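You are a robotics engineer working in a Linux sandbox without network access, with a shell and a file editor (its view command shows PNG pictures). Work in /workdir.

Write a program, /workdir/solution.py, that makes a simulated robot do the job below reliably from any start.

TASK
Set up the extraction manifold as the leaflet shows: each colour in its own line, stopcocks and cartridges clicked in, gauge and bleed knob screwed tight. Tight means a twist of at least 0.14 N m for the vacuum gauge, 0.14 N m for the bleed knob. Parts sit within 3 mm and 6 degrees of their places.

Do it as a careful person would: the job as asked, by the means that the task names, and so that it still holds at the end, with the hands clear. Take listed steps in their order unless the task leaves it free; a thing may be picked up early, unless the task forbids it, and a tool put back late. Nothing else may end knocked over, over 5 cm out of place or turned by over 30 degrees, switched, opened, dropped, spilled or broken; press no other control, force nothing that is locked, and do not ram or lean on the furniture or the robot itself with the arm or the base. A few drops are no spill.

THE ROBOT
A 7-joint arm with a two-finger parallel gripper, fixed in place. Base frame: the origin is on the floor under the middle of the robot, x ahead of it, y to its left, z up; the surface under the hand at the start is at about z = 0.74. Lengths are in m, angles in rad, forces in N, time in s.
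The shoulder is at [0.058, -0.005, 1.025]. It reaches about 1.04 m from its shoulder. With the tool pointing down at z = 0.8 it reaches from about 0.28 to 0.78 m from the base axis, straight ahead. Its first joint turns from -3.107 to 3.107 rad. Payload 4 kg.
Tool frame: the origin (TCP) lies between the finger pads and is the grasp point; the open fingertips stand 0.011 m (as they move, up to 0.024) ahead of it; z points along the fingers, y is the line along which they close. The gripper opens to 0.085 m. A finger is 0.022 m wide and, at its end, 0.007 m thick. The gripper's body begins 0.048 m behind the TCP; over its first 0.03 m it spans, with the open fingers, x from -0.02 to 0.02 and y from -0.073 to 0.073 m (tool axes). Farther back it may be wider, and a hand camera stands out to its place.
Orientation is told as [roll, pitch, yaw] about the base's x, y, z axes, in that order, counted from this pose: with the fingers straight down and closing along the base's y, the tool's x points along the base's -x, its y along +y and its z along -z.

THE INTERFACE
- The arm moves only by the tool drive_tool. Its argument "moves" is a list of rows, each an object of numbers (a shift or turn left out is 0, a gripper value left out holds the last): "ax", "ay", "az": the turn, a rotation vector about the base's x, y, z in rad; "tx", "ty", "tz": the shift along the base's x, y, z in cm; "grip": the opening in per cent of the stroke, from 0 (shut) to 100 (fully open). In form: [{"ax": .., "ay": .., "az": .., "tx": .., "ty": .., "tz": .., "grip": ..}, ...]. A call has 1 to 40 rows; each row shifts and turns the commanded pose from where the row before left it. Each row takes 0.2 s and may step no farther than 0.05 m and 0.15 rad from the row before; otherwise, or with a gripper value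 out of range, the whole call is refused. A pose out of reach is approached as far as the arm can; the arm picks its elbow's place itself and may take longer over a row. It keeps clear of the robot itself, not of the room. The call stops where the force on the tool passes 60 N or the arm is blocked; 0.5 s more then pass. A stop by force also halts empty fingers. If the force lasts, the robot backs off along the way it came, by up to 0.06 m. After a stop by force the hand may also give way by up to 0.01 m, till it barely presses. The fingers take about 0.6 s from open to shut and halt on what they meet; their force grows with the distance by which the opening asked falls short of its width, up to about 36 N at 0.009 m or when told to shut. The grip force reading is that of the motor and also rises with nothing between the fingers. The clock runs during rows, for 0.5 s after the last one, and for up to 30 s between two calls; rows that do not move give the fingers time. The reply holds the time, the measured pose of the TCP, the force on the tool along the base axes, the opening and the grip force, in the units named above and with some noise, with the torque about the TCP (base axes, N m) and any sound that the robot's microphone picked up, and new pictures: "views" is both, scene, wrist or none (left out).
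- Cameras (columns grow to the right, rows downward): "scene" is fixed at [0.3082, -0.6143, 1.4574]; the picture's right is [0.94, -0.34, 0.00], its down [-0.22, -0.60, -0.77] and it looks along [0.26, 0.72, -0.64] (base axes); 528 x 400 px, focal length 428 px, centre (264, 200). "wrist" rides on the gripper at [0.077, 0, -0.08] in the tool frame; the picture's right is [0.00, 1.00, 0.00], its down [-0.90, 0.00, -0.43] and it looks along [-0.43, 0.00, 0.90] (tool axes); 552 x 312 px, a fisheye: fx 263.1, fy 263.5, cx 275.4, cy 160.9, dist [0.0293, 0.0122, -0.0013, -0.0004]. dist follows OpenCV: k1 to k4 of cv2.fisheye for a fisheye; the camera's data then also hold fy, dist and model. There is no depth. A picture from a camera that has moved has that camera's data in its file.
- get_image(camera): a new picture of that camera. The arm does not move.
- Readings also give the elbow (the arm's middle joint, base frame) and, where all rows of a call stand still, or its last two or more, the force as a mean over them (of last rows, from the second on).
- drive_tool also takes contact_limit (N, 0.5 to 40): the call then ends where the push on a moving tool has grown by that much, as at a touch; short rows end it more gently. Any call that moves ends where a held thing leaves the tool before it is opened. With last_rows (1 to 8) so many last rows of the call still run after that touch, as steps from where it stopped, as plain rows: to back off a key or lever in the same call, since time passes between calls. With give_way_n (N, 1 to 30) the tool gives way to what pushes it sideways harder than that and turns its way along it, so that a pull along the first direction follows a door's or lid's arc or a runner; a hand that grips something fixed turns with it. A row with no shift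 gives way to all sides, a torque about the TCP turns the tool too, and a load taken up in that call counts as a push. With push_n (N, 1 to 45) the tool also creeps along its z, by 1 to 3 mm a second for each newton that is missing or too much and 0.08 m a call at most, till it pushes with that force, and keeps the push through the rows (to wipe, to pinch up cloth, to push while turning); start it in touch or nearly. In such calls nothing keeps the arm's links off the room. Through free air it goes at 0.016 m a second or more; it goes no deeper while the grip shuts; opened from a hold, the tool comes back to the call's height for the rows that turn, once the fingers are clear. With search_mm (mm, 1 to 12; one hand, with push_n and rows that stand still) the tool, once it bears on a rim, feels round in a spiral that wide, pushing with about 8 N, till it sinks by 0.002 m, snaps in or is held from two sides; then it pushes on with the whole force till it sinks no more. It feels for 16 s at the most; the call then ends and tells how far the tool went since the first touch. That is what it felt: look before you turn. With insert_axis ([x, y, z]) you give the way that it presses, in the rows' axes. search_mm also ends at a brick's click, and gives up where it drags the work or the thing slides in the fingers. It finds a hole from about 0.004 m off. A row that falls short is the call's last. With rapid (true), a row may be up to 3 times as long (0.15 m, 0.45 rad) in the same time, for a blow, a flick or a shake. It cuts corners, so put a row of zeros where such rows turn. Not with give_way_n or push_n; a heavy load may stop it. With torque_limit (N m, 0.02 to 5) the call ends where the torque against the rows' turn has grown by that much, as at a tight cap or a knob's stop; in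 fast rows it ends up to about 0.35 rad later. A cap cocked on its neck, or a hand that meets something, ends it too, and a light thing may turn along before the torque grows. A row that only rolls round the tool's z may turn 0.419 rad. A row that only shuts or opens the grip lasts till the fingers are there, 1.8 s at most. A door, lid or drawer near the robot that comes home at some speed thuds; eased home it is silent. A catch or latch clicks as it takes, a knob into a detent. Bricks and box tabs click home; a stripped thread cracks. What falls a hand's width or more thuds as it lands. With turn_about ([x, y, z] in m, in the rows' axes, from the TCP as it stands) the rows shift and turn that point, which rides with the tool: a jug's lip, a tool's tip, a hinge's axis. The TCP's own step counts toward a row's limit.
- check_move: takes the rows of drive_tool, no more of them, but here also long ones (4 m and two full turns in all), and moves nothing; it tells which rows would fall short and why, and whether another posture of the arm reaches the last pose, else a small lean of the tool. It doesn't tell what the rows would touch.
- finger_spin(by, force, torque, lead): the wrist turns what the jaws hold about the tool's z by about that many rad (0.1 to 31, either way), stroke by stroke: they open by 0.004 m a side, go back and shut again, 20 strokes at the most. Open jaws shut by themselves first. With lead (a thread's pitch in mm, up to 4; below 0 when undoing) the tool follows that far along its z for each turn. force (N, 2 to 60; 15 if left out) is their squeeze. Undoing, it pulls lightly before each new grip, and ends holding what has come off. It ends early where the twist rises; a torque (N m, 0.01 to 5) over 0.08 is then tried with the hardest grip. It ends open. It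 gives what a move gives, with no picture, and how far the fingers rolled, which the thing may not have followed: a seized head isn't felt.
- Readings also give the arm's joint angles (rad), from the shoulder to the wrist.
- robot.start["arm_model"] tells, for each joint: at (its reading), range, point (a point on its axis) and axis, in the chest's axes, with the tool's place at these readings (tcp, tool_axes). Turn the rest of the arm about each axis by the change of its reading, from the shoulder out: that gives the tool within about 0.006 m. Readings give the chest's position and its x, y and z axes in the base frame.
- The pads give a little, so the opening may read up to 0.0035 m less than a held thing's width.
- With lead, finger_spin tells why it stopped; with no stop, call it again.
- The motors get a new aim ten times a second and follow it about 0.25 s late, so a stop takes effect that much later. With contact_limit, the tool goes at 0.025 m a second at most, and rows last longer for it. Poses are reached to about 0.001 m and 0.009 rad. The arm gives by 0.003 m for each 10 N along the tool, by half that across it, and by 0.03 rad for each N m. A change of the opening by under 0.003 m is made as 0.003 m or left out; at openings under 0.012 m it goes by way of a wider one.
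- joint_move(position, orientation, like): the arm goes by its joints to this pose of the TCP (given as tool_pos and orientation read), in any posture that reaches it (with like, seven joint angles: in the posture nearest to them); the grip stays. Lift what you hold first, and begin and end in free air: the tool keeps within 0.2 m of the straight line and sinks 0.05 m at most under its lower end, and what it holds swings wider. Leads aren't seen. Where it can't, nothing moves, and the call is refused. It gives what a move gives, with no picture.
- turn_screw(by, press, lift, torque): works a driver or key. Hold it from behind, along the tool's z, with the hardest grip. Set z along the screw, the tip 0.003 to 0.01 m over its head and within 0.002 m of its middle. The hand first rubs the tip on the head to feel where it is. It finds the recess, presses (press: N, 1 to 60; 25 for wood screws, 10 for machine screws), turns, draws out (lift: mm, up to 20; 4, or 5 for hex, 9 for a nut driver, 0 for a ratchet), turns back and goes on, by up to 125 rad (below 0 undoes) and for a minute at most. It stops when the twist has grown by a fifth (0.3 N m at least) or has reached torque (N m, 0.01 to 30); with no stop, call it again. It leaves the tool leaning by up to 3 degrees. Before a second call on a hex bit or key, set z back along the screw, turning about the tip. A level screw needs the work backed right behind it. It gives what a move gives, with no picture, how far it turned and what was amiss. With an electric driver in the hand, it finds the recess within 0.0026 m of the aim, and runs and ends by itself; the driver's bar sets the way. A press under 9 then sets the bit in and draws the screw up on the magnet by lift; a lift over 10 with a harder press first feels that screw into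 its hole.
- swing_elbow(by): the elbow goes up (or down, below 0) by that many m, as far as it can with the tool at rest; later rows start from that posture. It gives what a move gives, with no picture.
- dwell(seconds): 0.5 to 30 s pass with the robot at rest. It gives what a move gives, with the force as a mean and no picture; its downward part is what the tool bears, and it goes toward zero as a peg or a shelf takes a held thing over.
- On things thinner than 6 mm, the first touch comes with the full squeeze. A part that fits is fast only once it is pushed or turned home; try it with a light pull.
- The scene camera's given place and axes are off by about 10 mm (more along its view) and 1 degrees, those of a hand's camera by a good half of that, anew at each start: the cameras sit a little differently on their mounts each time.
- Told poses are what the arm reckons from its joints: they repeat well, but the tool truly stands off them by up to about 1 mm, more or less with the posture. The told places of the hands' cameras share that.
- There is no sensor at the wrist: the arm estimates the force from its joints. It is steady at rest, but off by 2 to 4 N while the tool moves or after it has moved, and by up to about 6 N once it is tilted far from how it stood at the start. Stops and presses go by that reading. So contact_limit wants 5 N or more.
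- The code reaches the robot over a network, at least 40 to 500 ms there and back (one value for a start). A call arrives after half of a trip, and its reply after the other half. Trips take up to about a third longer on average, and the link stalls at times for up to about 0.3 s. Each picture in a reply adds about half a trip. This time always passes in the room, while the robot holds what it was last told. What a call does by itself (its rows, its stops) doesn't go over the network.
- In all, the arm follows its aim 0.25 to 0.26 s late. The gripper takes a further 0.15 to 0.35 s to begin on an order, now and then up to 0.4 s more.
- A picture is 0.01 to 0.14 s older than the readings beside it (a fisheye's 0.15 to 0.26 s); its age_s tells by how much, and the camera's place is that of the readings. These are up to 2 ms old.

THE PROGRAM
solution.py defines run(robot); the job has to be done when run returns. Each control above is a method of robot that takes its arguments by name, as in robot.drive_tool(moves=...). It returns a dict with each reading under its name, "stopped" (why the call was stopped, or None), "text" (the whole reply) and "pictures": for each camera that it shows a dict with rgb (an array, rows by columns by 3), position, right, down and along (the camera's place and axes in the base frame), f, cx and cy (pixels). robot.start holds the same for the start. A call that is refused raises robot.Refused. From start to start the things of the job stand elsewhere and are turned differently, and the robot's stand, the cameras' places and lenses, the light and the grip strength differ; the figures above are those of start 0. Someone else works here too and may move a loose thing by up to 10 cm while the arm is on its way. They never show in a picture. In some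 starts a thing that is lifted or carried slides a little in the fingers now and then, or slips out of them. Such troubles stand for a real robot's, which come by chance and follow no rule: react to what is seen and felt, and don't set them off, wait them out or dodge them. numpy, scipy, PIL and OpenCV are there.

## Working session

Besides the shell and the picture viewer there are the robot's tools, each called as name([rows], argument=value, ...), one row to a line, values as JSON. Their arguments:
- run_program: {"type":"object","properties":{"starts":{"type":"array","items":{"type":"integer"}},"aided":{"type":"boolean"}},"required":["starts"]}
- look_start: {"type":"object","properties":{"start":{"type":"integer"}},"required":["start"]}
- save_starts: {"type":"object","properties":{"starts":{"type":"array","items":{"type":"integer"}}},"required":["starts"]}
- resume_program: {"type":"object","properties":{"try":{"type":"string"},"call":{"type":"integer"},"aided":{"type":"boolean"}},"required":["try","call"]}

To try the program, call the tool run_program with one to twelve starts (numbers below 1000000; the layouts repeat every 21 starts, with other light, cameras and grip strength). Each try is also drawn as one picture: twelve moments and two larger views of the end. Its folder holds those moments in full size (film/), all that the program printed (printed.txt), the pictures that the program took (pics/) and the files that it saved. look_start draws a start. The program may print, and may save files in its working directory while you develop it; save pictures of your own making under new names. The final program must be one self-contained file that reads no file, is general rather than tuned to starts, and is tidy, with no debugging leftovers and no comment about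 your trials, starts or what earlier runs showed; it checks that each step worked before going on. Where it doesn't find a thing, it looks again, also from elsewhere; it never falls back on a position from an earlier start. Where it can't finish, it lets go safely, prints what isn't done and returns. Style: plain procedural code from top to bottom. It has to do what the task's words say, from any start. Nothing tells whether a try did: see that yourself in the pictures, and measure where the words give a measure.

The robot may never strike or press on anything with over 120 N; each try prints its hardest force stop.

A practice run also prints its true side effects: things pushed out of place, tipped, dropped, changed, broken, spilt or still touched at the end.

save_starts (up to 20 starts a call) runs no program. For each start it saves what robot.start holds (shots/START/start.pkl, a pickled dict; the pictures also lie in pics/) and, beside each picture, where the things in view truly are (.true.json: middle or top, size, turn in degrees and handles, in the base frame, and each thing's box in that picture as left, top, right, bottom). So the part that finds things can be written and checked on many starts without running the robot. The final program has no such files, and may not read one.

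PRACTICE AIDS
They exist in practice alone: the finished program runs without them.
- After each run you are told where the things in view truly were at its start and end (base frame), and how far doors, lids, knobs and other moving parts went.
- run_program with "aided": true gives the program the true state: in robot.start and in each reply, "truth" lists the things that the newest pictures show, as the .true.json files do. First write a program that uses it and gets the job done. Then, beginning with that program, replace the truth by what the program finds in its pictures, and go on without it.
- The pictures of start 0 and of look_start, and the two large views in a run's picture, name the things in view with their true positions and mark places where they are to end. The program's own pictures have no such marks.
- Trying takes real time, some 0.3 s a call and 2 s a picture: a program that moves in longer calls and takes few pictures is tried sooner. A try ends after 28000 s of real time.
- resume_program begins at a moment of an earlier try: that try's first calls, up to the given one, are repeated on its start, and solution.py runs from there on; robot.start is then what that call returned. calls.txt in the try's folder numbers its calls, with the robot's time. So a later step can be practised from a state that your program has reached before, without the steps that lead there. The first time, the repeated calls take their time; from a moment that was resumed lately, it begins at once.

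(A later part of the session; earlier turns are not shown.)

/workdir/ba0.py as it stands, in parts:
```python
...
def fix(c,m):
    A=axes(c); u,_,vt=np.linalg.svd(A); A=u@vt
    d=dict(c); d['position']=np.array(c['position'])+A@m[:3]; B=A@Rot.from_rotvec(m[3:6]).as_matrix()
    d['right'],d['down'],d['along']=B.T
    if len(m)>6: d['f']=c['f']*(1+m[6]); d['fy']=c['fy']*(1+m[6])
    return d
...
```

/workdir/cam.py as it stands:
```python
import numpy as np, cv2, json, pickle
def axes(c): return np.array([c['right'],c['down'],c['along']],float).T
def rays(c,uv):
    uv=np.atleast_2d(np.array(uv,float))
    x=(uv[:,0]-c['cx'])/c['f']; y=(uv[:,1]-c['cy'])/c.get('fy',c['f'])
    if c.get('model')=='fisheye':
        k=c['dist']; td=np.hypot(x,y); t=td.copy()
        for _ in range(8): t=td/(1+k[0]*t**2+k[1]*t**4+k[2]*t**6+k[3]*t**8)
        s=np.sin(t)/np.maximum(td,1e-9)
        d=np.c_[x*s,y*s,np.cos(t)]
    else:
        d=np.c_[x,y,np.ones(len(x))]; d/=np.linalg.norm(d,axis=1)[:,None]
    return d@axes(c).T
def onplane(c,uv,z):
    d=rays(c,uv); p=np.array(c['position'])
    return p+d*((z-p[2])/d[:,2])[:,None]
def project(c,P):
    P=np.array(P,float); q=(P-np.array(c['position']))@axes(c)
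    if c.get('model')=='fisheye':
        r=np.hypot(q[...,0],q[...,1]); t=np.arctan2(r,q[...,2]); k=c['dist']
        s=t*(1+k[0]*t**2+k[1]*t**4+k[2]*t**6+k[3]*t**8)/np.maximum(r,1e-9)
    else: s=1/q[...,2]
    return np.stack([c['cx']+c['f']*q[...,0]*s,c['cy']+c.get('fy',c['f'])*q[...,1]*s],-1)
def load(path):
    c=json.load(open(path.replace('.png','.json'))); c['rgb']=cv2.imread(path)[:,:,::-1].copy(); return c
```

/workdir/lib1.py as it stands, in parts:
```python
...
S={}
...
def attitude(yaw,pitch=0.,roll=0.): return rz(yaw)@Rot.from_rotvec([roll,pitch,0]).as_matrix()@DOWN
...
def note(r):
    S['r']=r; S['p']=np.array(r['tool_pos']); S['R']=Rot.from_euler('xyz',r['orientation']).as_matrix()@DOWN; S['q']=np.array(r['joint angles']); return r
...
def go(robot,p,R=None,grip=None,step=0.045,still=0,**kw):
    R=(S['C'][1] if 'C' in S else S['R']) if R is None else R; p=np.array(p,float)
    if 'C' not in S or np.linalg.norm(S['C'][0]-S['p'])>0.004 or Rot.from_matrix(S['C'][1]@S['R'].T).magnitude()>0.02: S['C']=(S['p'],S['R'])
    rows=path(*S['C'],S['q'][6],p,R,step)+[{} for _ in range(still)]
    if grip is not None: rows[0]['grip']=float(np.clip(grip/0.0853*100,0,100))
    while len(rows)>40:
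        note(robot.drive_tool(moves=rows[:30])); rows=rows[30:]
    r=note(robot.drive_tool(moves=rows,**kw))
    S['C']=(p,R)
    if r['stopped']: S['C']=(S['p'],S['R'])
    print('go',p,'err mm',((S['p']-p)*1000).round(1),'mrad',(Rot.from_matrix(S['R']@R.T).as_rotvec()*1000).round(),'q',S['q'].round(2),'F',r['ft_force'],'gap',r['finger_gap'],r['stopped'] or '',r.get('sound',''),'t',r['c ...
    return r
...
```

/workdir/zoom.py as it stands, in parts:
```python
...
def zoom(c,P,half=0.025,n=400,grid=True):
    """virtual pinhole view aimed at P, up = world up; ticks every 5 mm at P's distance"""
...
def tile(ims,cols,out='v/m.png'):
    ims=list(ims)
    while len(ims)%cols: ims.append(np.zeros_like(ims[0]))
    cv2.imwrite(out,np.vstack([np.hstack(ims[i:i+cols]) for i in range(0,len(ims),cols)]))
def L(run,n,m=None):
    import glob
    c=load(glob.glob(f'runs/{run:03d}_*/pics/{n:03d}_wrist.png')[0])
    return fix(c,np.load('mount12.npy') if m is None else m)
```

View /workdir/v/m.png

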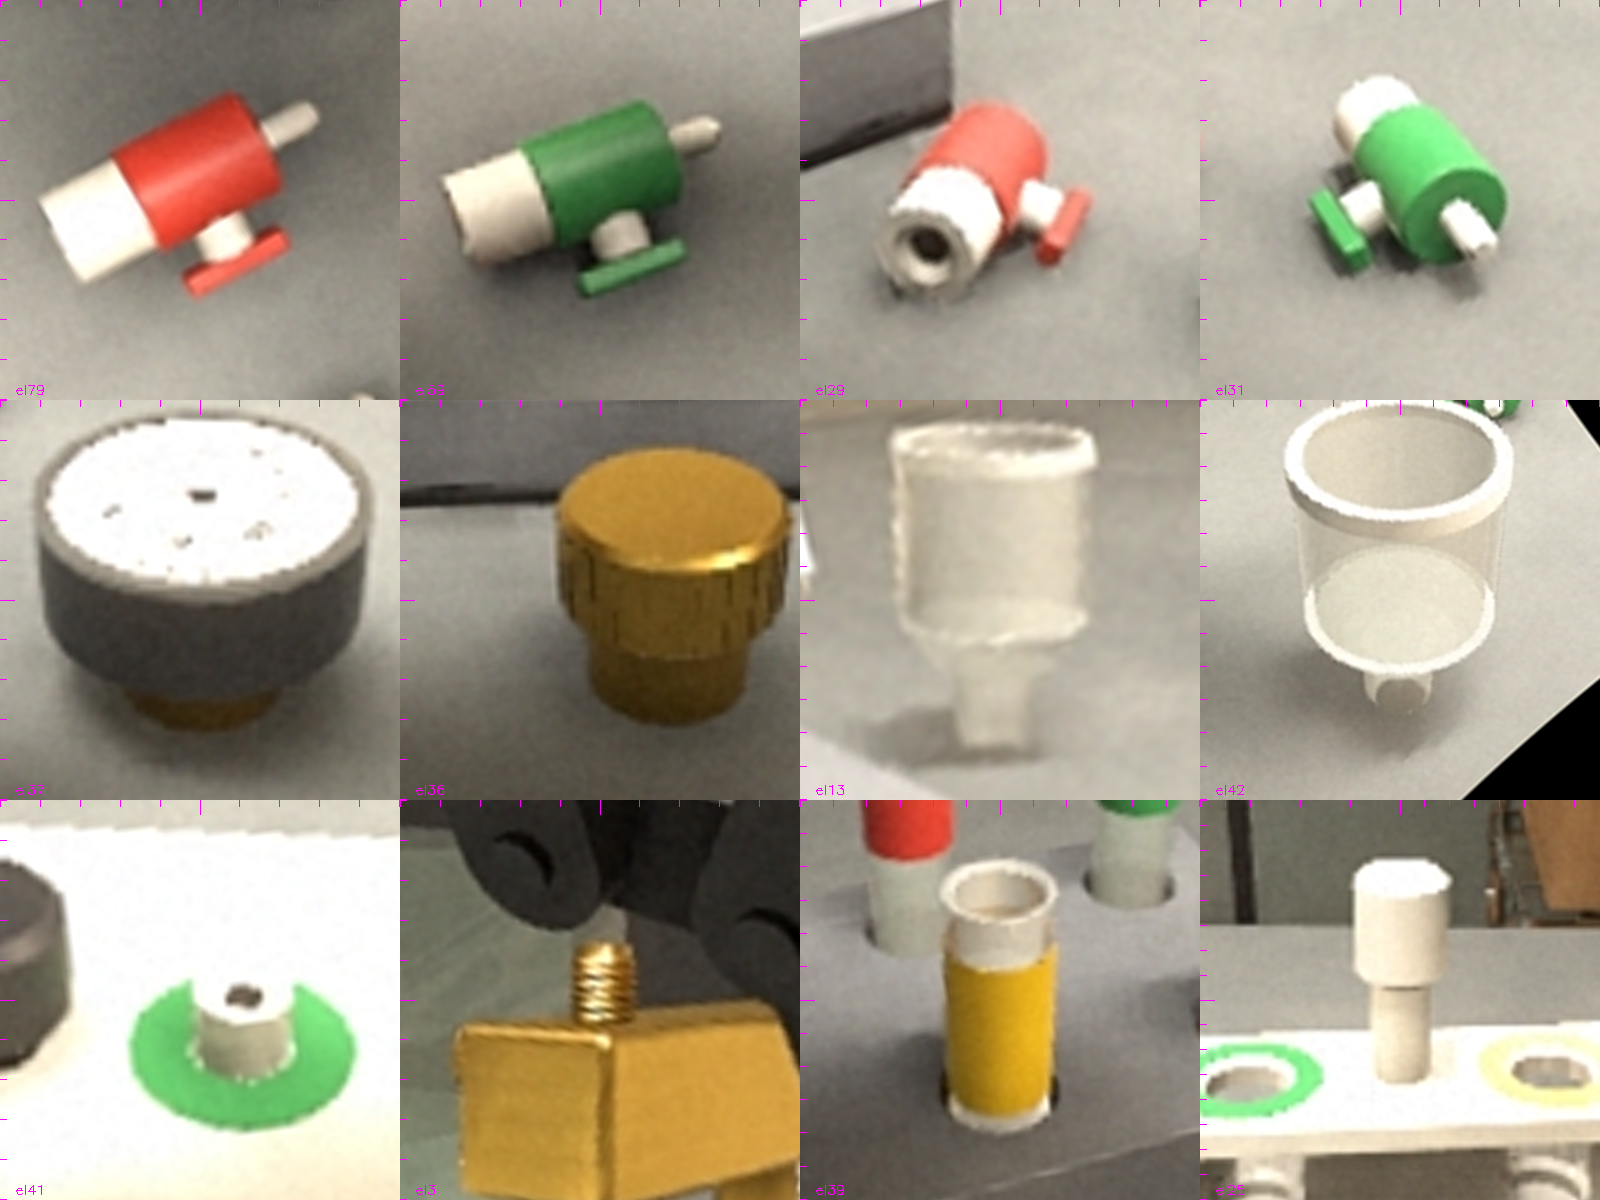

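```bash
cd /workdir; cat > meas.py <<'E'
from zoom import *
from scipy.optimize import least_squares
from scipy.ndimage import map_coordinates
from scipy.spatial.transform import Rotation as Rot
np.set_printoptions(precision=4,suppress=True,linewidth=160)
def rz(a): return Rot.from_rotvec([0,0,a]).as_matrix()
def feat(c,k):
    if k not in c:
        f=cv2.GaussianBlur(c['rgb'].astype(np.float32),(0,0),0.6)
        c[k]={'lum':f.mean(2),'chroma':f.max(2)-f.min(2),'min':f.min(2),'sat':255*(f.max(2)-f.min(2))/(f.max(2)+20)}[k]
    return c[k]
def circle(cx,cy,z,r,key,sign,n=24):
    a=np.arange(n)*2*np.pi/n; o=np.c_[np.cos(a),np.sin(a),0*a]
    return (np.array([cx,cy,z])+r*o,np.c_[-o[:,1],o[:,0],0*a],o,key,sign)
def seg(a,b,out,key,sign,n=12):
    a,b=np.array(a,float),np.array(b,float); t=(np.arange(n)+.5)[:,None]/n
    return (a+(b-a)*t,np.tile((b-a)/np.linalg.norm(b-a),(n,1)),np.tile(np.array(out,float),(n,1)),key,sign)
def rect(x0,x1,y0,y1,z,key,sign):
    return [seg([x0,y0,z],[x1,y0,z],[0,-1,0],key,sign),seg([x0,y1,z],[x1,y1,z],[0,1,0],key,sign),seg([x0,y0,z],[x0,y1,z],[-1,0,0],key,sign),seg([x1,y0,z],[x1,y1,z],[1,0,0],key,sign)]
def place(cur,x,y,yaw):
    R=rz(yaw); return [(P@R.T+[x,y,0],T@R.T,O@R.T,k,s) for P,T,O,k,s in cur]
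def find(c,cur,reach,minstr=4):
    out=[]
    for P,T,O,k,s in cur:
        u=project(c,P); t=project(c,P+1e-4*T)-u; n=np.c_[t[:,1],-t[:,0]]; n/=np.linalg.norm(n,axis=1)[:,None]
        n*=np.sign(((project(c,P+1e-4*O)-u)*n).sum(1))[:,None]
        d=np.arange(-reach-.5,reach+.51,.25); q=u[:,None]+d[None,:,None]*n[:,None]
        pr=map_coordinates(feat(c,k),[q[...,1],q[...,0]],order=1,mode='nearest'); g=(pr[:,:-4]-pr[:,4:]); g=g*s if s else abs(g)
        dd=d[2:-2]; i=g.argmax(1); gm=g.max(1)
        w=np.clip(g-0.6*gm[:,None],0,None)*(abs(dd[None]-dd[i][:,None])<1.6)
        off=(w*dd).sum(1)/np.maximum(w.sum(1),1e-9)
        ok=(gm>minstr)&(i>0)&(i<len(dd)-1)&(u[:,0]>3)&(u[:,0]<548)&(u[:,1]>3)&(u[:,1]<308)
        ok&=~((u[:,1]>205)&(abs(abs(u[:,0]-272)-165)<78))
        out.append((u+off[:,None]*n,n,ok))
    return [np.concatenate(a) for a in zip(*out)]
def fit(model,v,cs,free,reaches=(5,3,2,1.5),shift=0.0005):
    v=dict(v); sh=np.zeros((len(cs),3))
    def cam(k,sh): d=dict(cs[k]); d['position']=cs[k]['position']+sh[k]; return d
    for c in cs:
        for k in ('lum','chroma','min','sat'): feat(c,k)
    for re in reaches:
        obs=[find(cam(k,sh),model(v,c),re) for k,c in enumerate(cs)]
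        def res(x):
            w=dict(v); w.update(zip(free,x)); s=x[len(free):].reshape(-1,3)
            return np.concatenate([(((project(cam(k,s),np.concatenate([a[0] for a in model(w,c)]))-o[0])*o[1]).sum(1))[o[2]] for k,(c,o) in enumerate(zip(cs,obs))])
        def full(x):
            r=res(x); sc=max(0.3,re/5); return np.r_[np.sign(r)*sc*np.sqrt(np.log1p((r/sc)**2)),x[len(free):]/shift*0.7]
        r=least_squares(full,np.r_[[v[f] for f in free],sh.ravel()],x_scale=1e-3,diff_step=None,max_nfev=15); v.update(zip(free,r.x)); sh=r.x[len(free):].reshape(-1,3)
    e=res(r.x); print({k:round(v[k]*(1000 if k!='yaw' else 57.296),2) for k in free},'n',len(e),'med',np.median(abs(e)).round(2))
    return v,[cam(k,sh) for k in range(len(cs))]
def overlay(c,cur,s=2,crop=True):
    im=cv2.resize(c['rgb'][:,:,::-1],None,fx=s,fy=s,interpolation=cv2.INTER_CUBIC)
    for P,*_ in cur:
        for u in project(c,P): cv2.circle(im,tuple(((u+.5)*s-.5).round().astype(int)),1,(255,0,255),-1)
    return im
E
cat > m1.py <<'E'
from meas import *
import ba0
# mount with the known hole pitch
raw=[L(6,n,np.zeros(6)) for n in (5,7,8,9,11,12,14,15)]+[L(4,n,np.zeros(6)) for n in (25,44,56)]
m=np.load('mount12.npy')
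def block(v,c=None):
    cur=[circle(x,y,v['z'],r,'lum',-1) for x in np.array([-1.5,-.5,.5,1.5])*v['px'] for y,r in ((-v['py']/2,v['r1']),(v['py']/2,v['r2']))]
    return place(cur,v['x'],v['y'],v['yaw'])
v=dict(x=0.6003,y=-0.1872,yaw=np.radians(-93.3),z=0.758,px=0.046,py=0.048,r1=0.003,r2=0.006)
v,_=fit(block,v,[fix(c,m) for c in raw],['x','y','yaw','z','r1','r2'])
for it in range(2):
    obs=[find(fix(c,m),block(v),2) for c in raw]
    def res(x):
        w=dict(v); w.update(zip(['x','y','yaw','z','r1','r2'],x[6:12])); P=np.concatenate([a[0] for a in block(w)])
        return np.concatenate([((project(fix(c,x[:6]),P)-o[0])*o[1]).sum(1)[o[2]] for c,o in zip(raw,obs)])
    r=least_squares(res,np.r_[m,[v[k] for k in ['x','y','yaw','z','r1','r2']]],x_scale=1e-3,loss='soft_l1',f_scale=0.5); m=r.x[:6]; v.update(zip(['x','y','yaw','z','r1','r2'],r.x[6:])); print(r.x*1000,r.fun.std())
np.save('mount12.npy',m)
cs=[fix(c,m) for c in raw]
fit(block,v,cs,['x','y','yaw','z','r1','r2','px','py'])
def lid(v,c=None):
    cur=[circle(x,0,v['z'],v['r'],'min',-1) for x in (-v['b'],-v['a'],v['a'],v['b'])]+[circle(x,0,v['zp'],v['rh'],'lum',-1,12) for x in (-v['b'],-v['a'],v['a'],v['b'])]
    return place(cur,v['x'],v['y'],v['yaw'])
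cs=[L(6,n) for n in (19,21,22,24)]+[L(4,n) for n in (2,12,13)]
v=dict(x=0.394,y=0.138,yaw=np.radians(-106),z=0.759,zp=0.767,r=0.014,a=0.031,b=0.071,rh=0.0025)
v,cc=fit(lid,v,cs,['x','y','yaw','z','r','a','b']); v,cc=fit(lid,v,cs,['x','y','yaw','z','r','a','b','zp','rh'])
ims=[overlay(cc[k],lid(v)) for k in (2,6)]
def carr(v,c=None):
    cur=[circle(x,0,v['z'],v['r'],'min',-1) for x in (-v['b'],-v['a'],v['a'],v['b'])]+[circle(x,0,v['z'],v['ri'],'chroma',-1) for x in (-v['b'],-v['a'],v['a'],v['b'])]
    return place(cur,v['x'],v['y'],v['yaw'])
cs=[L(6,n) for n in (19,22,24)]+[L(4,n) for n in (2,6,8,12)]
v=dict(x=0.388,y=0.322,yaw=np.radians(-175),z=0.784,r=0.015,ri=0.011,a=0.031,b=0.071)
v,cc=fit(carr,v,cs,['x','y','yaw','z','r','a','b','ri'],(8,5,3,2,1.5))
ims+=[overlay(cc[k],carr(v)) for k in (4,5)]
tile(ims,2)
E
python3 m1.py
```

```text
{'x': np.float64(600.24), 'y': np.float64(-187.18), 'yaw': np.float64(-93.31), 'z': np.float64(759.24), 'r1': np.float64(3.0), 'r2': np.float64(6.57)} n 2060 med 0.18
[    2.6089     1.9332     3.6102    -0.2754    -2.2259     2.0719   600.3631  -187.1132 -1628.0315   758.1944     2.9936     6.5584] 0.4983035626184788
[    2.6197     1.9501     3.6981    -0.1819    -2.2969     2.08     600.3715  -187.1119 -1628.017    758.1302     3.0037     6.5623] 0.5074454060938441
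{'x': np.float64(600.4), 'y': np.float64(-187.14), 'yaw': np.float64(-93.3), 'z': np.float64(758.01), 'r1': np.float64(3.01), 'r2': np.float64(6.57), 'px': np.float64(46.05), 'py': np.float64(48.04)} n 2060 med 0.18
{'x': np.float64(393.59), 'y': np.float64(138.51), 'yaw': np.float64(-105.33), 'z': np.float64(758.71), 'r': np.float64(14.26), 'a': np.float64(31.92), 'b': np.float64(71.83)} n 927 med 0.19
{'x': np.float64(393.59), 'y': np.float64(138.48), 'yaw': np.float64(-105.34), 'z': np.float64(758.54), 'r': np.float64(14.27), 'a': np.float64(31.96), 'b': np.float64(71.88), 'zp': np.float64(767.04), 'rh': np.float64(2.15)} n 923 med 0.16
{'x': np.float64(387.6), 'y': np.float64(322.65), 'yaw': np.float64(-174.53), 'z': np.float64(782.43), 'r': np.float64(15.67), 'a': np.float64(31.85), 'b': np.float64(71.69), 'ri': np.float64(10.31)} n 1193 med 0.13
```

View /workdir/v/m.png

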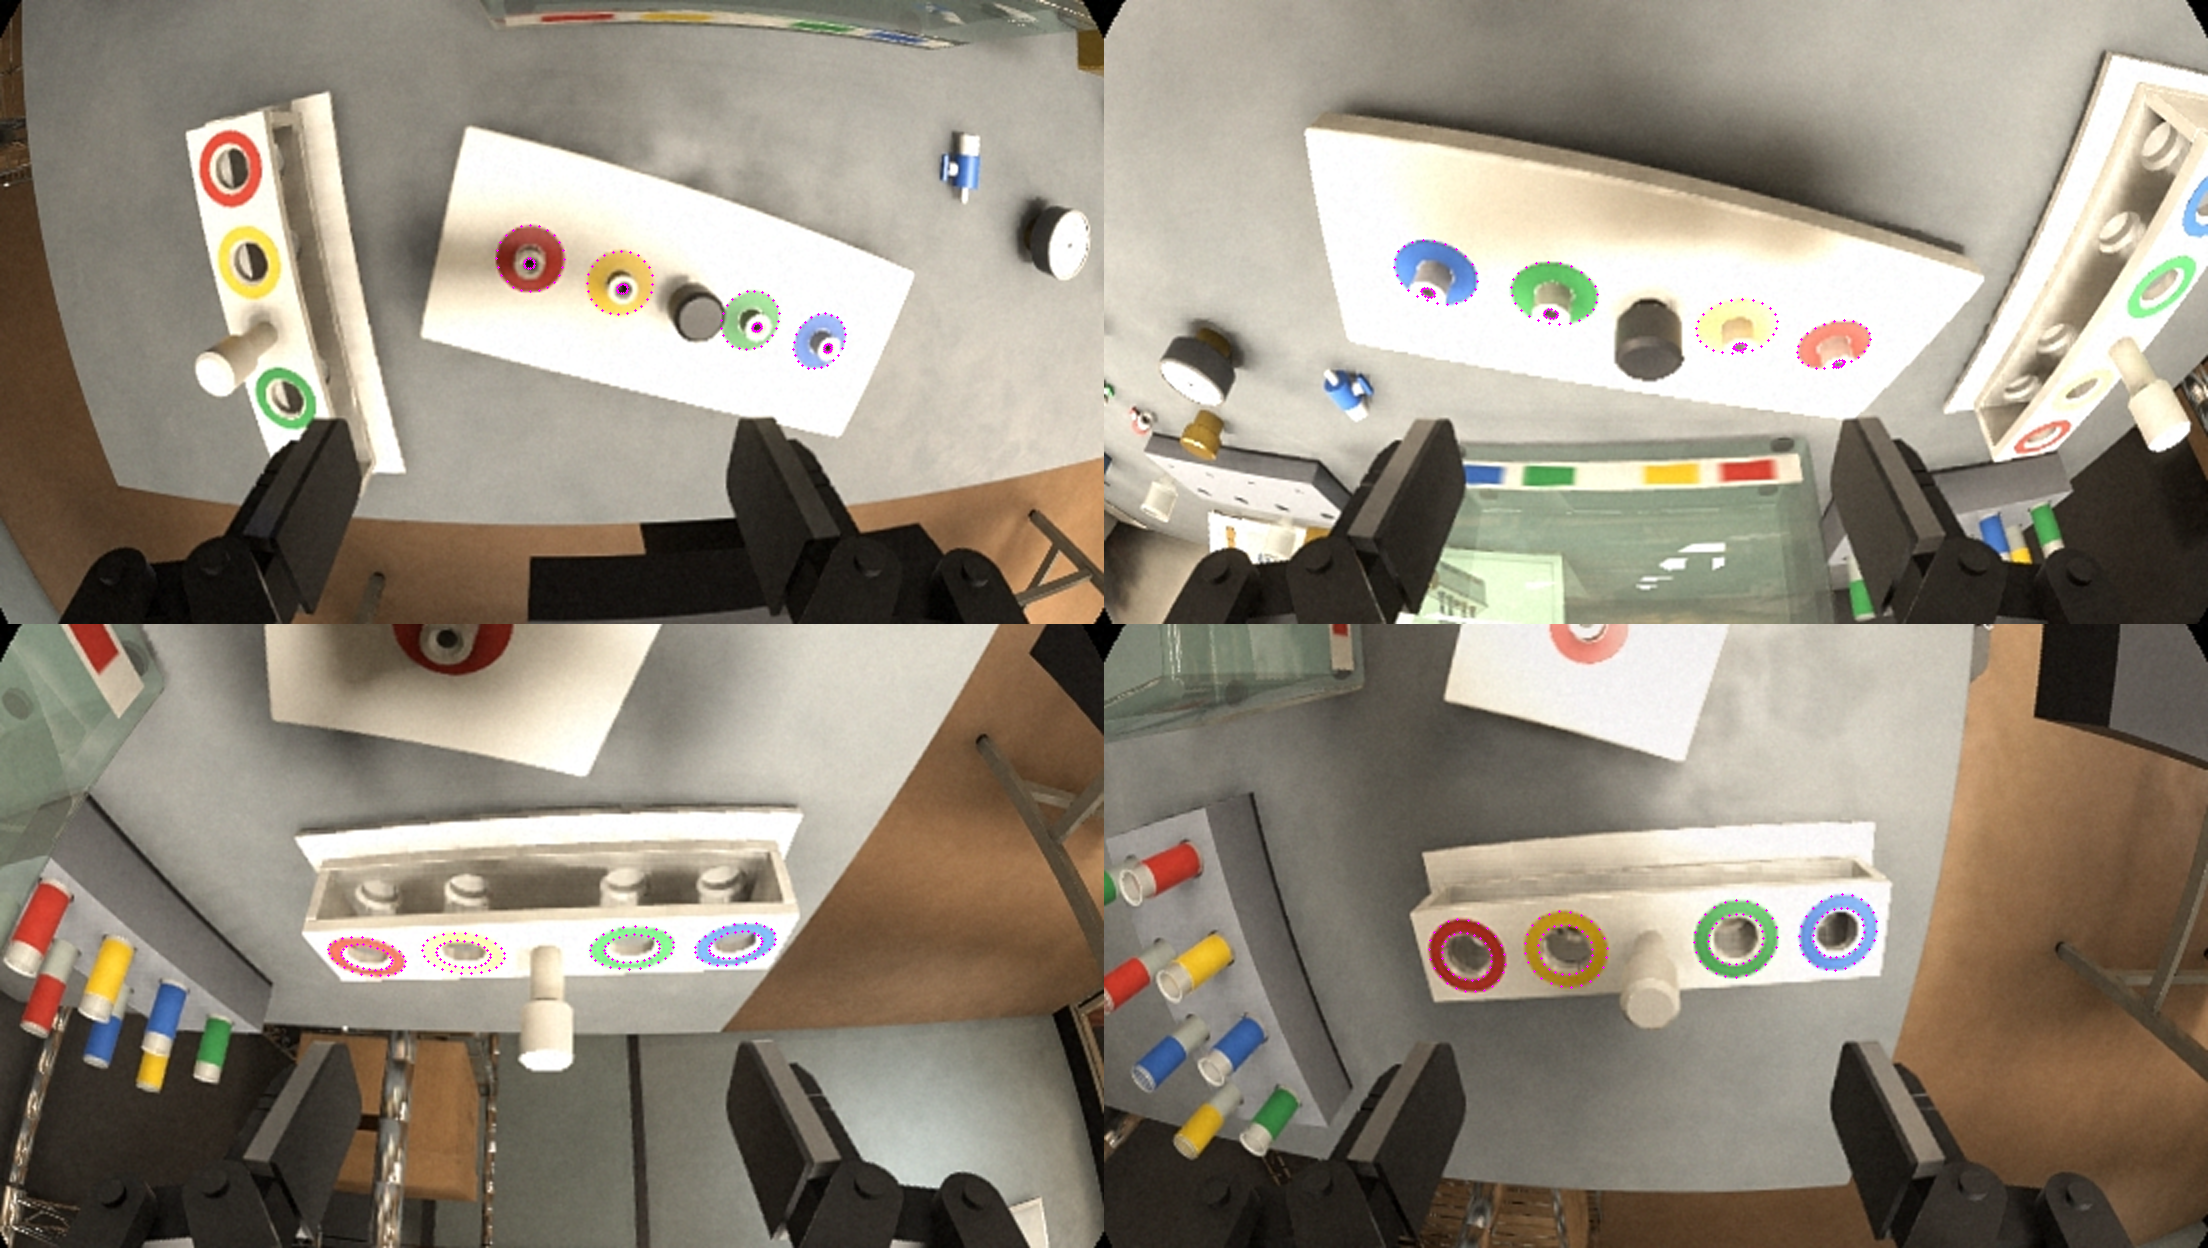

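```bash
cd /workdir; cat >> meas.py <<'E'
def ortho(c,O,ex,ey,xr,yr,res=0.0002,step=0.01):
    xs=np.arange(xr[0],xr[1],res); ys=np.arange(yr[1],yr[0],-res)
    uv=project(c,np.array(O)+xs[None,:,None]*np.array(ex)+ys[:,None,None]*np.array(ey)).astype(np.float32)
    im=cv2.remap(c['rgb'][:,:,::-1].copy(),uv[...,0],uv[...,1],cv2.INTER_CUBIC)
    for k in range(int(np.ceil(xr[0]/step)),int(xr[1]/step)+1):
        x=int(round((k*step-xr[0])/res)); cv2.line(im,(x,0),(x,8),(255,0,255)); cv2.putText(im,'%d'%round(k*step*1000),(x-10,20),0,0.35,(255,0,255))
    for k in range(int(np.ceil(yr[0]/step)),int(yr[1]/step)+1):
        y=int(round((yr[1]-k*step)/res)); cv2.line(im,(0,y),(8,y),(255,0,255)); cv2.putText(im,'%d'%round(k*step*1000),(10,y+4),0,0.35,(255,0,255))
    return im
E
cat > m2.py <<'E'
from meas import *
yaw=np.radians(-87); R=rz(yaw); O=np.array([0.571,0.087,0])-R@[0.0315,0.011,0]
print(O)
a=ortho(L(4,17),O+[0,0,0.848],R[:,0],R[:,1],(-0.12,0.19),(-0.06,0.08),0.00025)
b=ortho(L(4,17),O+[0,0,0.742],R[:,0],R[:,1],(-0.12,0.19),(-0.06,0.06),0.00025)
c=ortho(L(4,21),O+R@[0,-0.044,0.74],R[:,0],[0,0,1],(-0.12,0.19),(-0.005,0.12),0.00025)
cv2.imwrite('v/m.png',np.vstack([a,b,c]))
E
python3 m2.py
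```

```text
[0.5584 0.1179 0.    ]
```

View /workdir/v/m.png

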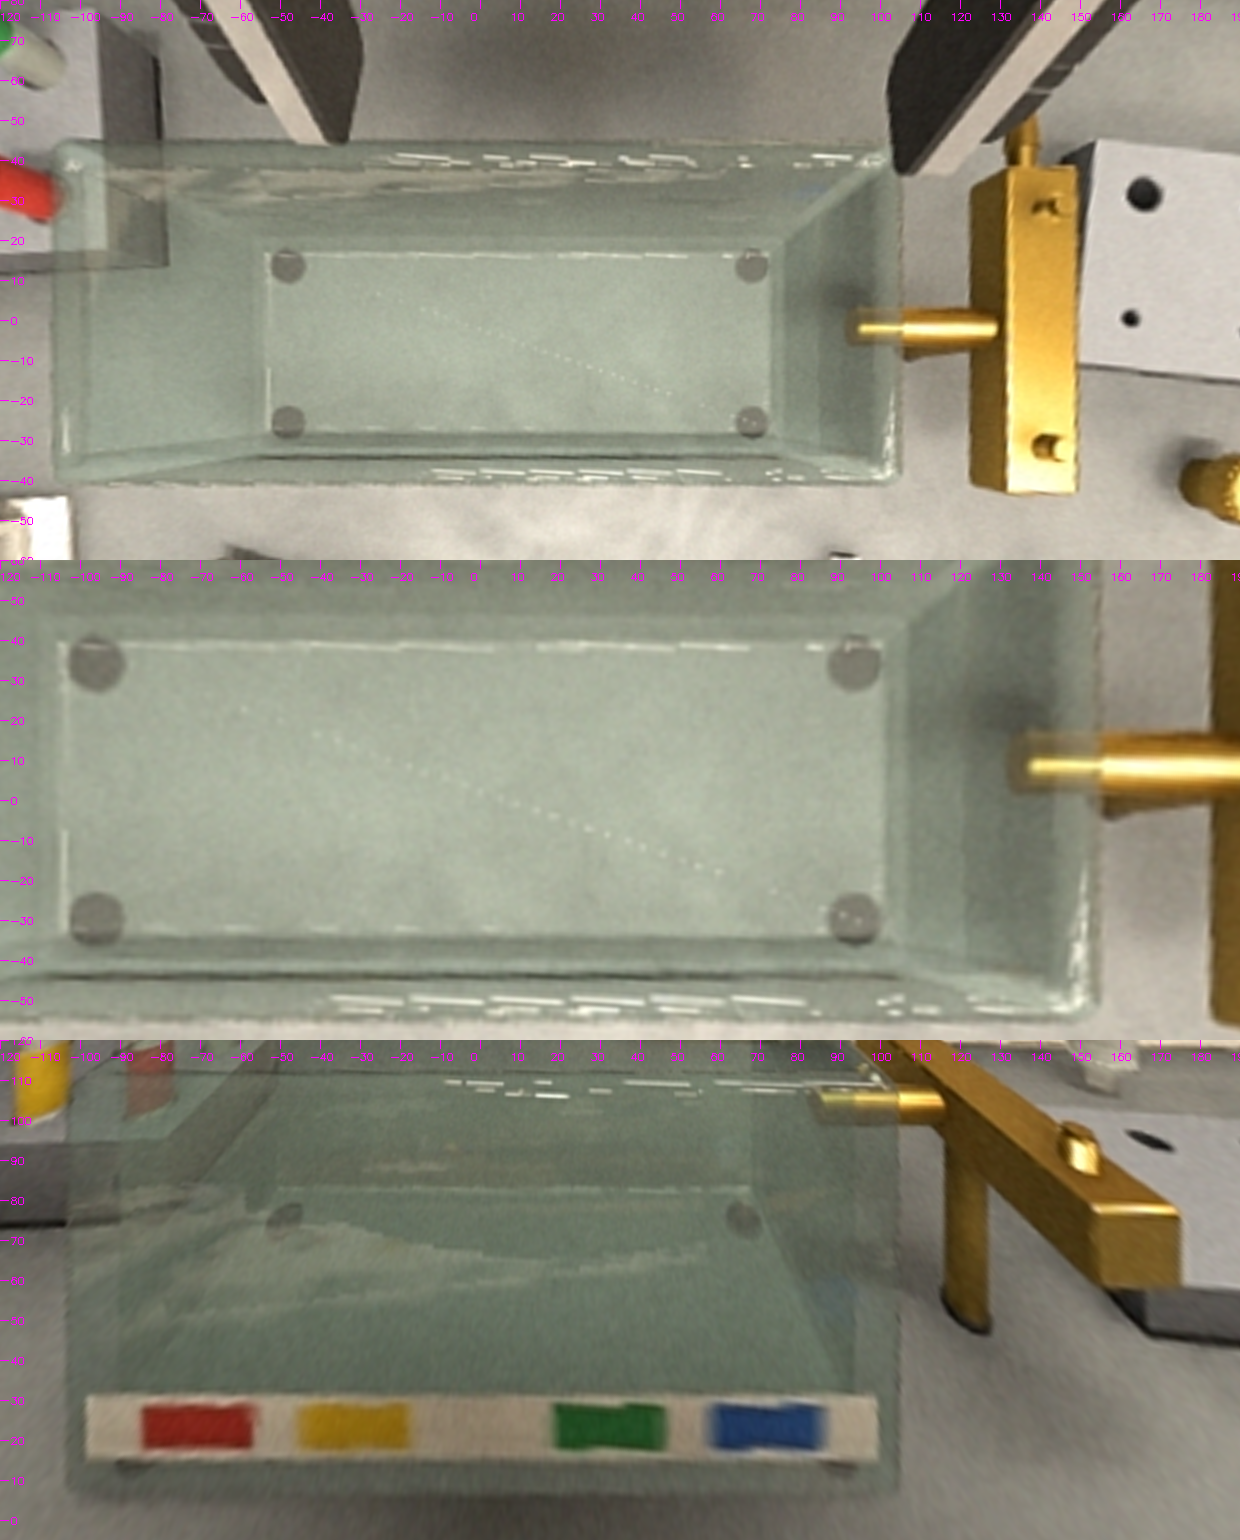

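```bash
cd /workdir; sed -i "s/print({k:round(v\[k\]\*(1000 if k!='yaw' else 57.296),2)/print({k:round(float(v[k])*(1000 if k!='yaw' else 57.296),2)/" meas.py; cat > m3.py <<'E'
from meas import *
def local(c,v): return rz(-v['yaw'])@(c['position']-[v['x'],v['y'],0])
def ch(v,c):
    cur=[circle(sx*v['fx'],sy*v['fy'],v['fz'],v['fr'],'lum',-1,16) for sx in (-1,1) for sy in (-1,1)]
    q=local(c,v0)
    x0,x1,y0,y1=v['x0'],v['x1'],v['y0'],v['y1']; zt,zb=v['zt'],v['zb']
    z=zb if q[0]<v0['x0'] else zt; cur+=[seg([x0,y0,z],[x0,y1,z],[-1,0,0],'sat',1)]
    z=zb if q[0]>v0['x1'] else zt; cur+=[seg([x1,y0,z],[x1,y1,z],[1,0,0],'sat',1)]
    z=zb if q[1]<v0['y0'] else zt; cur+=[seg([x0,y0,z],[x1,y0,z],[0,-1,0],'sat',1,6)]
    z=zb if q[1]>v0['y1'] else zt; cur+=[seg([x0,y1,z],[x1,y1,z],[0,1,0],'sat',1,6)]
    if q[1]<-0.08:
        for x in (-0.072,-0.032,0.032,0.072):
            y=v['ly'];w=v['lw'];a=v['lz0'];b=v['lz1']
            cur+=[seg([x-w,y,a],[x+w,y,a],[0,0,-1],'chroma',1,4),seg([x-w,y,b],[x+w,y,b],[0,0,1],'chroma',1,4),seg([x-w,y,a],[x-w,y,b],[-1,0,0],'chroma',1,3),seg([x+w,y,a],[x+w,y,b],[1,0,0],'chroma',1,3)]
    return place(cur,v['x'],v['y'],v['yaw'])
cs=[L(4,n) for n in (17,21,25,26,30,13,52)]+[L(6,n) for n in (28,21,24,12,5,7)]
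v0=dict(x=0.5604,y=0.119,yaw=np.radians(-87),fx=0.095,fy=0.032,fz=0.742,fr=0.007,x0=0.146,x1=0.168,y0=-0.048,y1=0.048,zt=0.818,zb=0.798,ly=-0.043,lw=0.014,lz0=0.757,lz1=0.768)
v,cc=fit(ch,v0,cs,list(v0),(8,6,4,3,2,1.5))
np.save('ch12.npy',[v['x'],v['y'],v['yaw']])
ims=[overlay(cc[k],ch(v,cc[k])+place(rect(-.106,.106,-.043,.043,0.848,'lum',0),v['x'],v['y'],v['yaw']),1.5) for k in (1,2,3,7)]
tile(ims,2)
R=rz(v['yaw']);O=np.array([v['x'],v['y'],0])
t=cv2.imread('v/m.png')
o=[ortho(cc[k],O+[0,0,z],R[:,0],R[:,1],(0.13,0.185),(-0.06,0.08),0.0002) for k in (2,3,7) for z in (v['zt'],v['zt']+0.01)]
o=np.hstack(o); cv2.imwrite('v/m.png',np.vstack([t,cv2.copyMakeBorder(o,0,0,0,t.shape[1]-o.shape[1],0)]))
E
python3 m3.py
```

```text
{'x': 560.0, 'y': 118.68, 'yaw': -87.06, 'fx': 95.21, 'fy': 32.1, 'fz': 740.53, 'fr': 7.02, 'x0': 149.64, 'x1': 171.06, 'y0': -49.88, 'y1': 45.0, 'zt': 820.55, 'zb': 802.6, 'ly': -44.53, 'lw': 13.99, 'lz0': 755.82, 'lz1': 767.26} n 857 med 0.25
```

View /workdir/v/m.png

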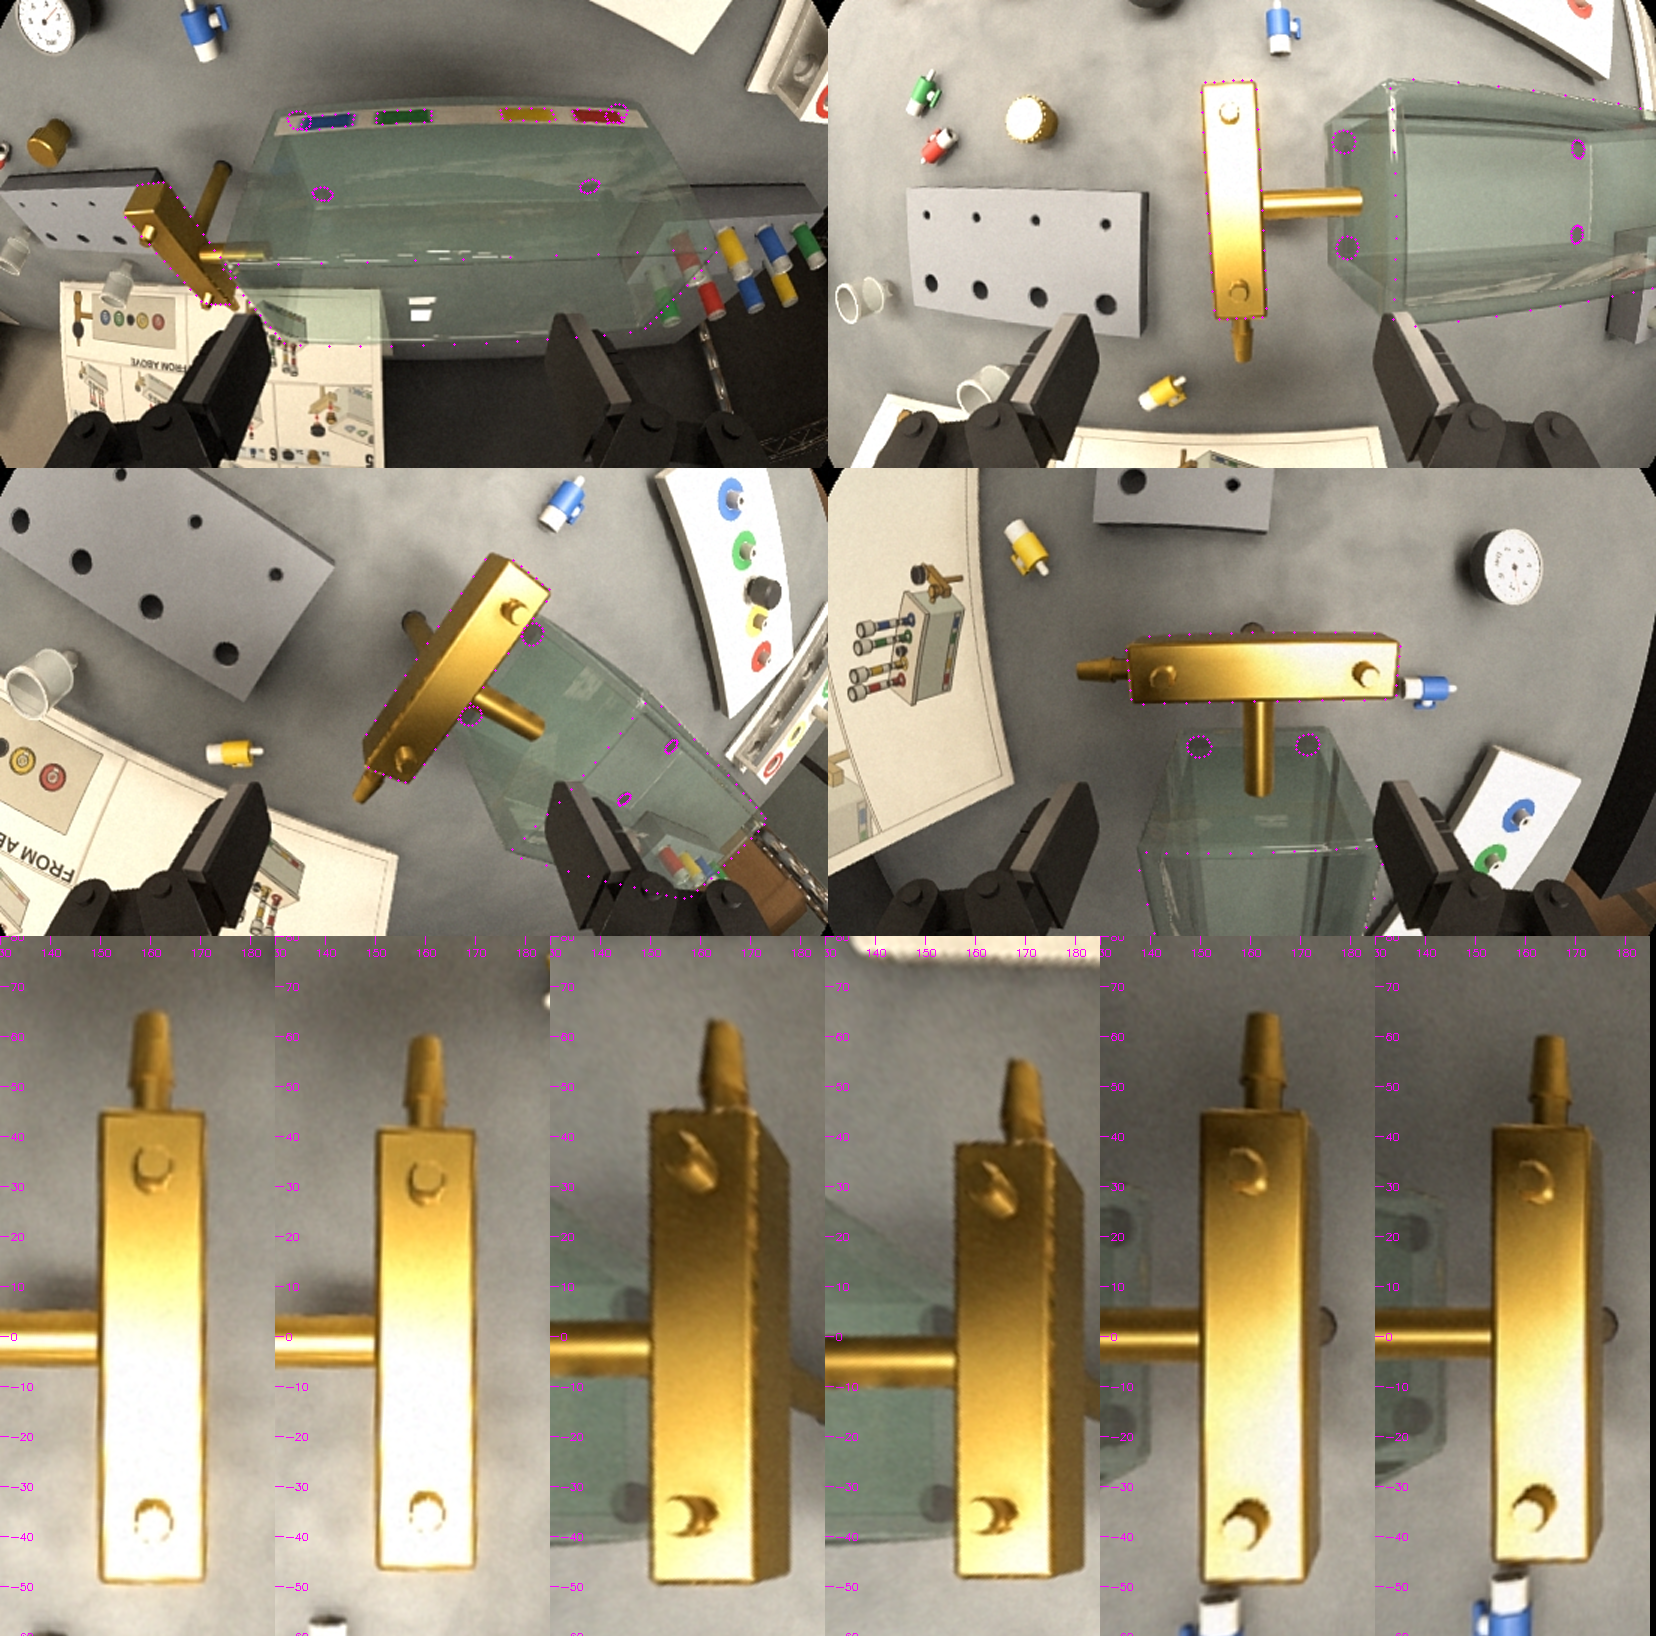

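```bash
cd /workdir
cat >> lib1.py <<'E'
def tip(gap): return 0.011+np.sqrt(0.0575**2-(0.037-(0.0853-gap)/2)**2)-0.044
def show(r,tag=''):
    t=r['text'].split('\n'); print(tag,'|'.join(l for l in t if not l.startswith(('chest','elbow','joint angles','joints allow'))))
def jaws(robot,gap,**kw):
    r=note(robot.drive_tool(moves=[{'grip':float(np.clip(gap/0.0853*100,0,100))}],**kw)); print('jaws',gap,r['finger_gap'],r['grip_force'],r['ft_force']); return r
def fine(robot,p,R=None,**kw):
    R=S['R'] if R is None else R
    go(robot,p,R,**kw); S['C']=(S['p'],S['R'])
def down(robot,dz,limit=6,**kw):
    n=int(np.ceil(dz/0.004)); r=note(robot.drive_tool(moves=[{'tz':-100*dz/n}]*n,contact_limit=limit,**kw)); S['C']=(S['p'],S['R']); show(r,'down'); return r
def lift(robot,z,**kw): return go(robot,[S['p'][0],S['p'][1],z],**kw)
def truth(r,names):
    for t in r.get('truth',[]):
        if any(n in t['name'] for n in names): print('   truth',t['name'],t['centre'],t['yaw'],t['tilt'],t['foot_top_z'],{k:v for k,v in t.items() if k not in ('name','centre','yaw','tilt','foot_top_z','size','box')})
E
python3 - <<'E'
s=open('/workdir/lib1.py').read()
s=s.replace("    S['C']=(p,R)\n","    S['C']=(p,R)\n    if np.linalg.norm(S['p']-p)<0.004: S['C']=((p+S['p'])/2,R)\n")
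s=s.replace("    print('go'","    if S.get('v'): print('go'")
open('/workdir/lib1.py','w').write(s)
E
cat > ex.py <<'E'
CH=np.array([0.560,0.1187,0]); CY=np.radians(-87.06)
def cp(x,y,z): return CH+rz(CY)@[x,y,0]+[0,0,z]
def run(robot):
    note(robot.start)
    # carrier
    R=attitude(np.radians(95.4)); z=0.808+tip(0.018)
    go(robot,[0.3876,0.3226,0.9],R,grip=0.04); go(robot,[0.3876,0.3226,z],step=0.02); jaws(robot,0,views='wrist')
    lift(robot,0.97); show(note(robot.dwell(seconds=0.5)),'carrier held')
    R=attitude(CY+np.radians(270)); go(robot,cp(0,0,0.97),R); go(robot,cp(0,0,z+0.113),R,views='wrist',still=1)
    r=down(robot,0.115,views='wrist'); truth(r,['carrier','chamber'])
    jaws(robot,0.03); r=lift(robot,0.92,views='wrist',still=1); truth(r,['carrier','chamber'])
    # tube red
    R=attitude(np.radians(-84+180)); z=0.808+tip(0.016)
    go(robot,[0.645,0.336,0.92],R,grip=0.03); go(robot,[0.645,0.336,z],step=0.02,views='wrist'); jaws(robot,0,views='wrist')
    lift(robot,0.95,views='wrist',still=1); show(note(robot.dwell(seconds=0.5)),'tube held')
    R=attitude(CY); go(robot,cp(-0.072,0,0.95),R); go(robot,cp(-0.072,0,z+0.055),R,views='wrist',still=1)
    r=down(robot,0.06,views='wrist'); truth(r,['carrier','tube'])
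    jaws(robot,0.024); r=lift(robot,0.92,views='wrist',still=1); truth(r,['carrier','tube'])
    # lid
    R=attitude(np.radians(-105.4+270)); z=0.763+tip(0.022)
    go(robot,[0.3936,0.1385,0.92],R,grip=0.034); go(robot,[0.3936,0.1385,z],step=0.02); jaws(robot,0,views='wrist')
    lift(robot,0.94); show(note(robot.dwell(seconds=0.5)),'lid held')
    R=attitude(CY+np.radians(270)); go(robot,cp(0,0,0.94),R); go(robot,cp(0,0,z+0.115),R,views='wrist',still=1)
    r=down(robot,0.03,views='wrist'); truth(r,['lid','chamber'])
    jaws(robot,0.034); r=lift(robot,0.97,views='both',still=1); truth(r,['lid','chamber'])
E
cat lib1.py ex.py > solution.py
```

```text
(no output)
```

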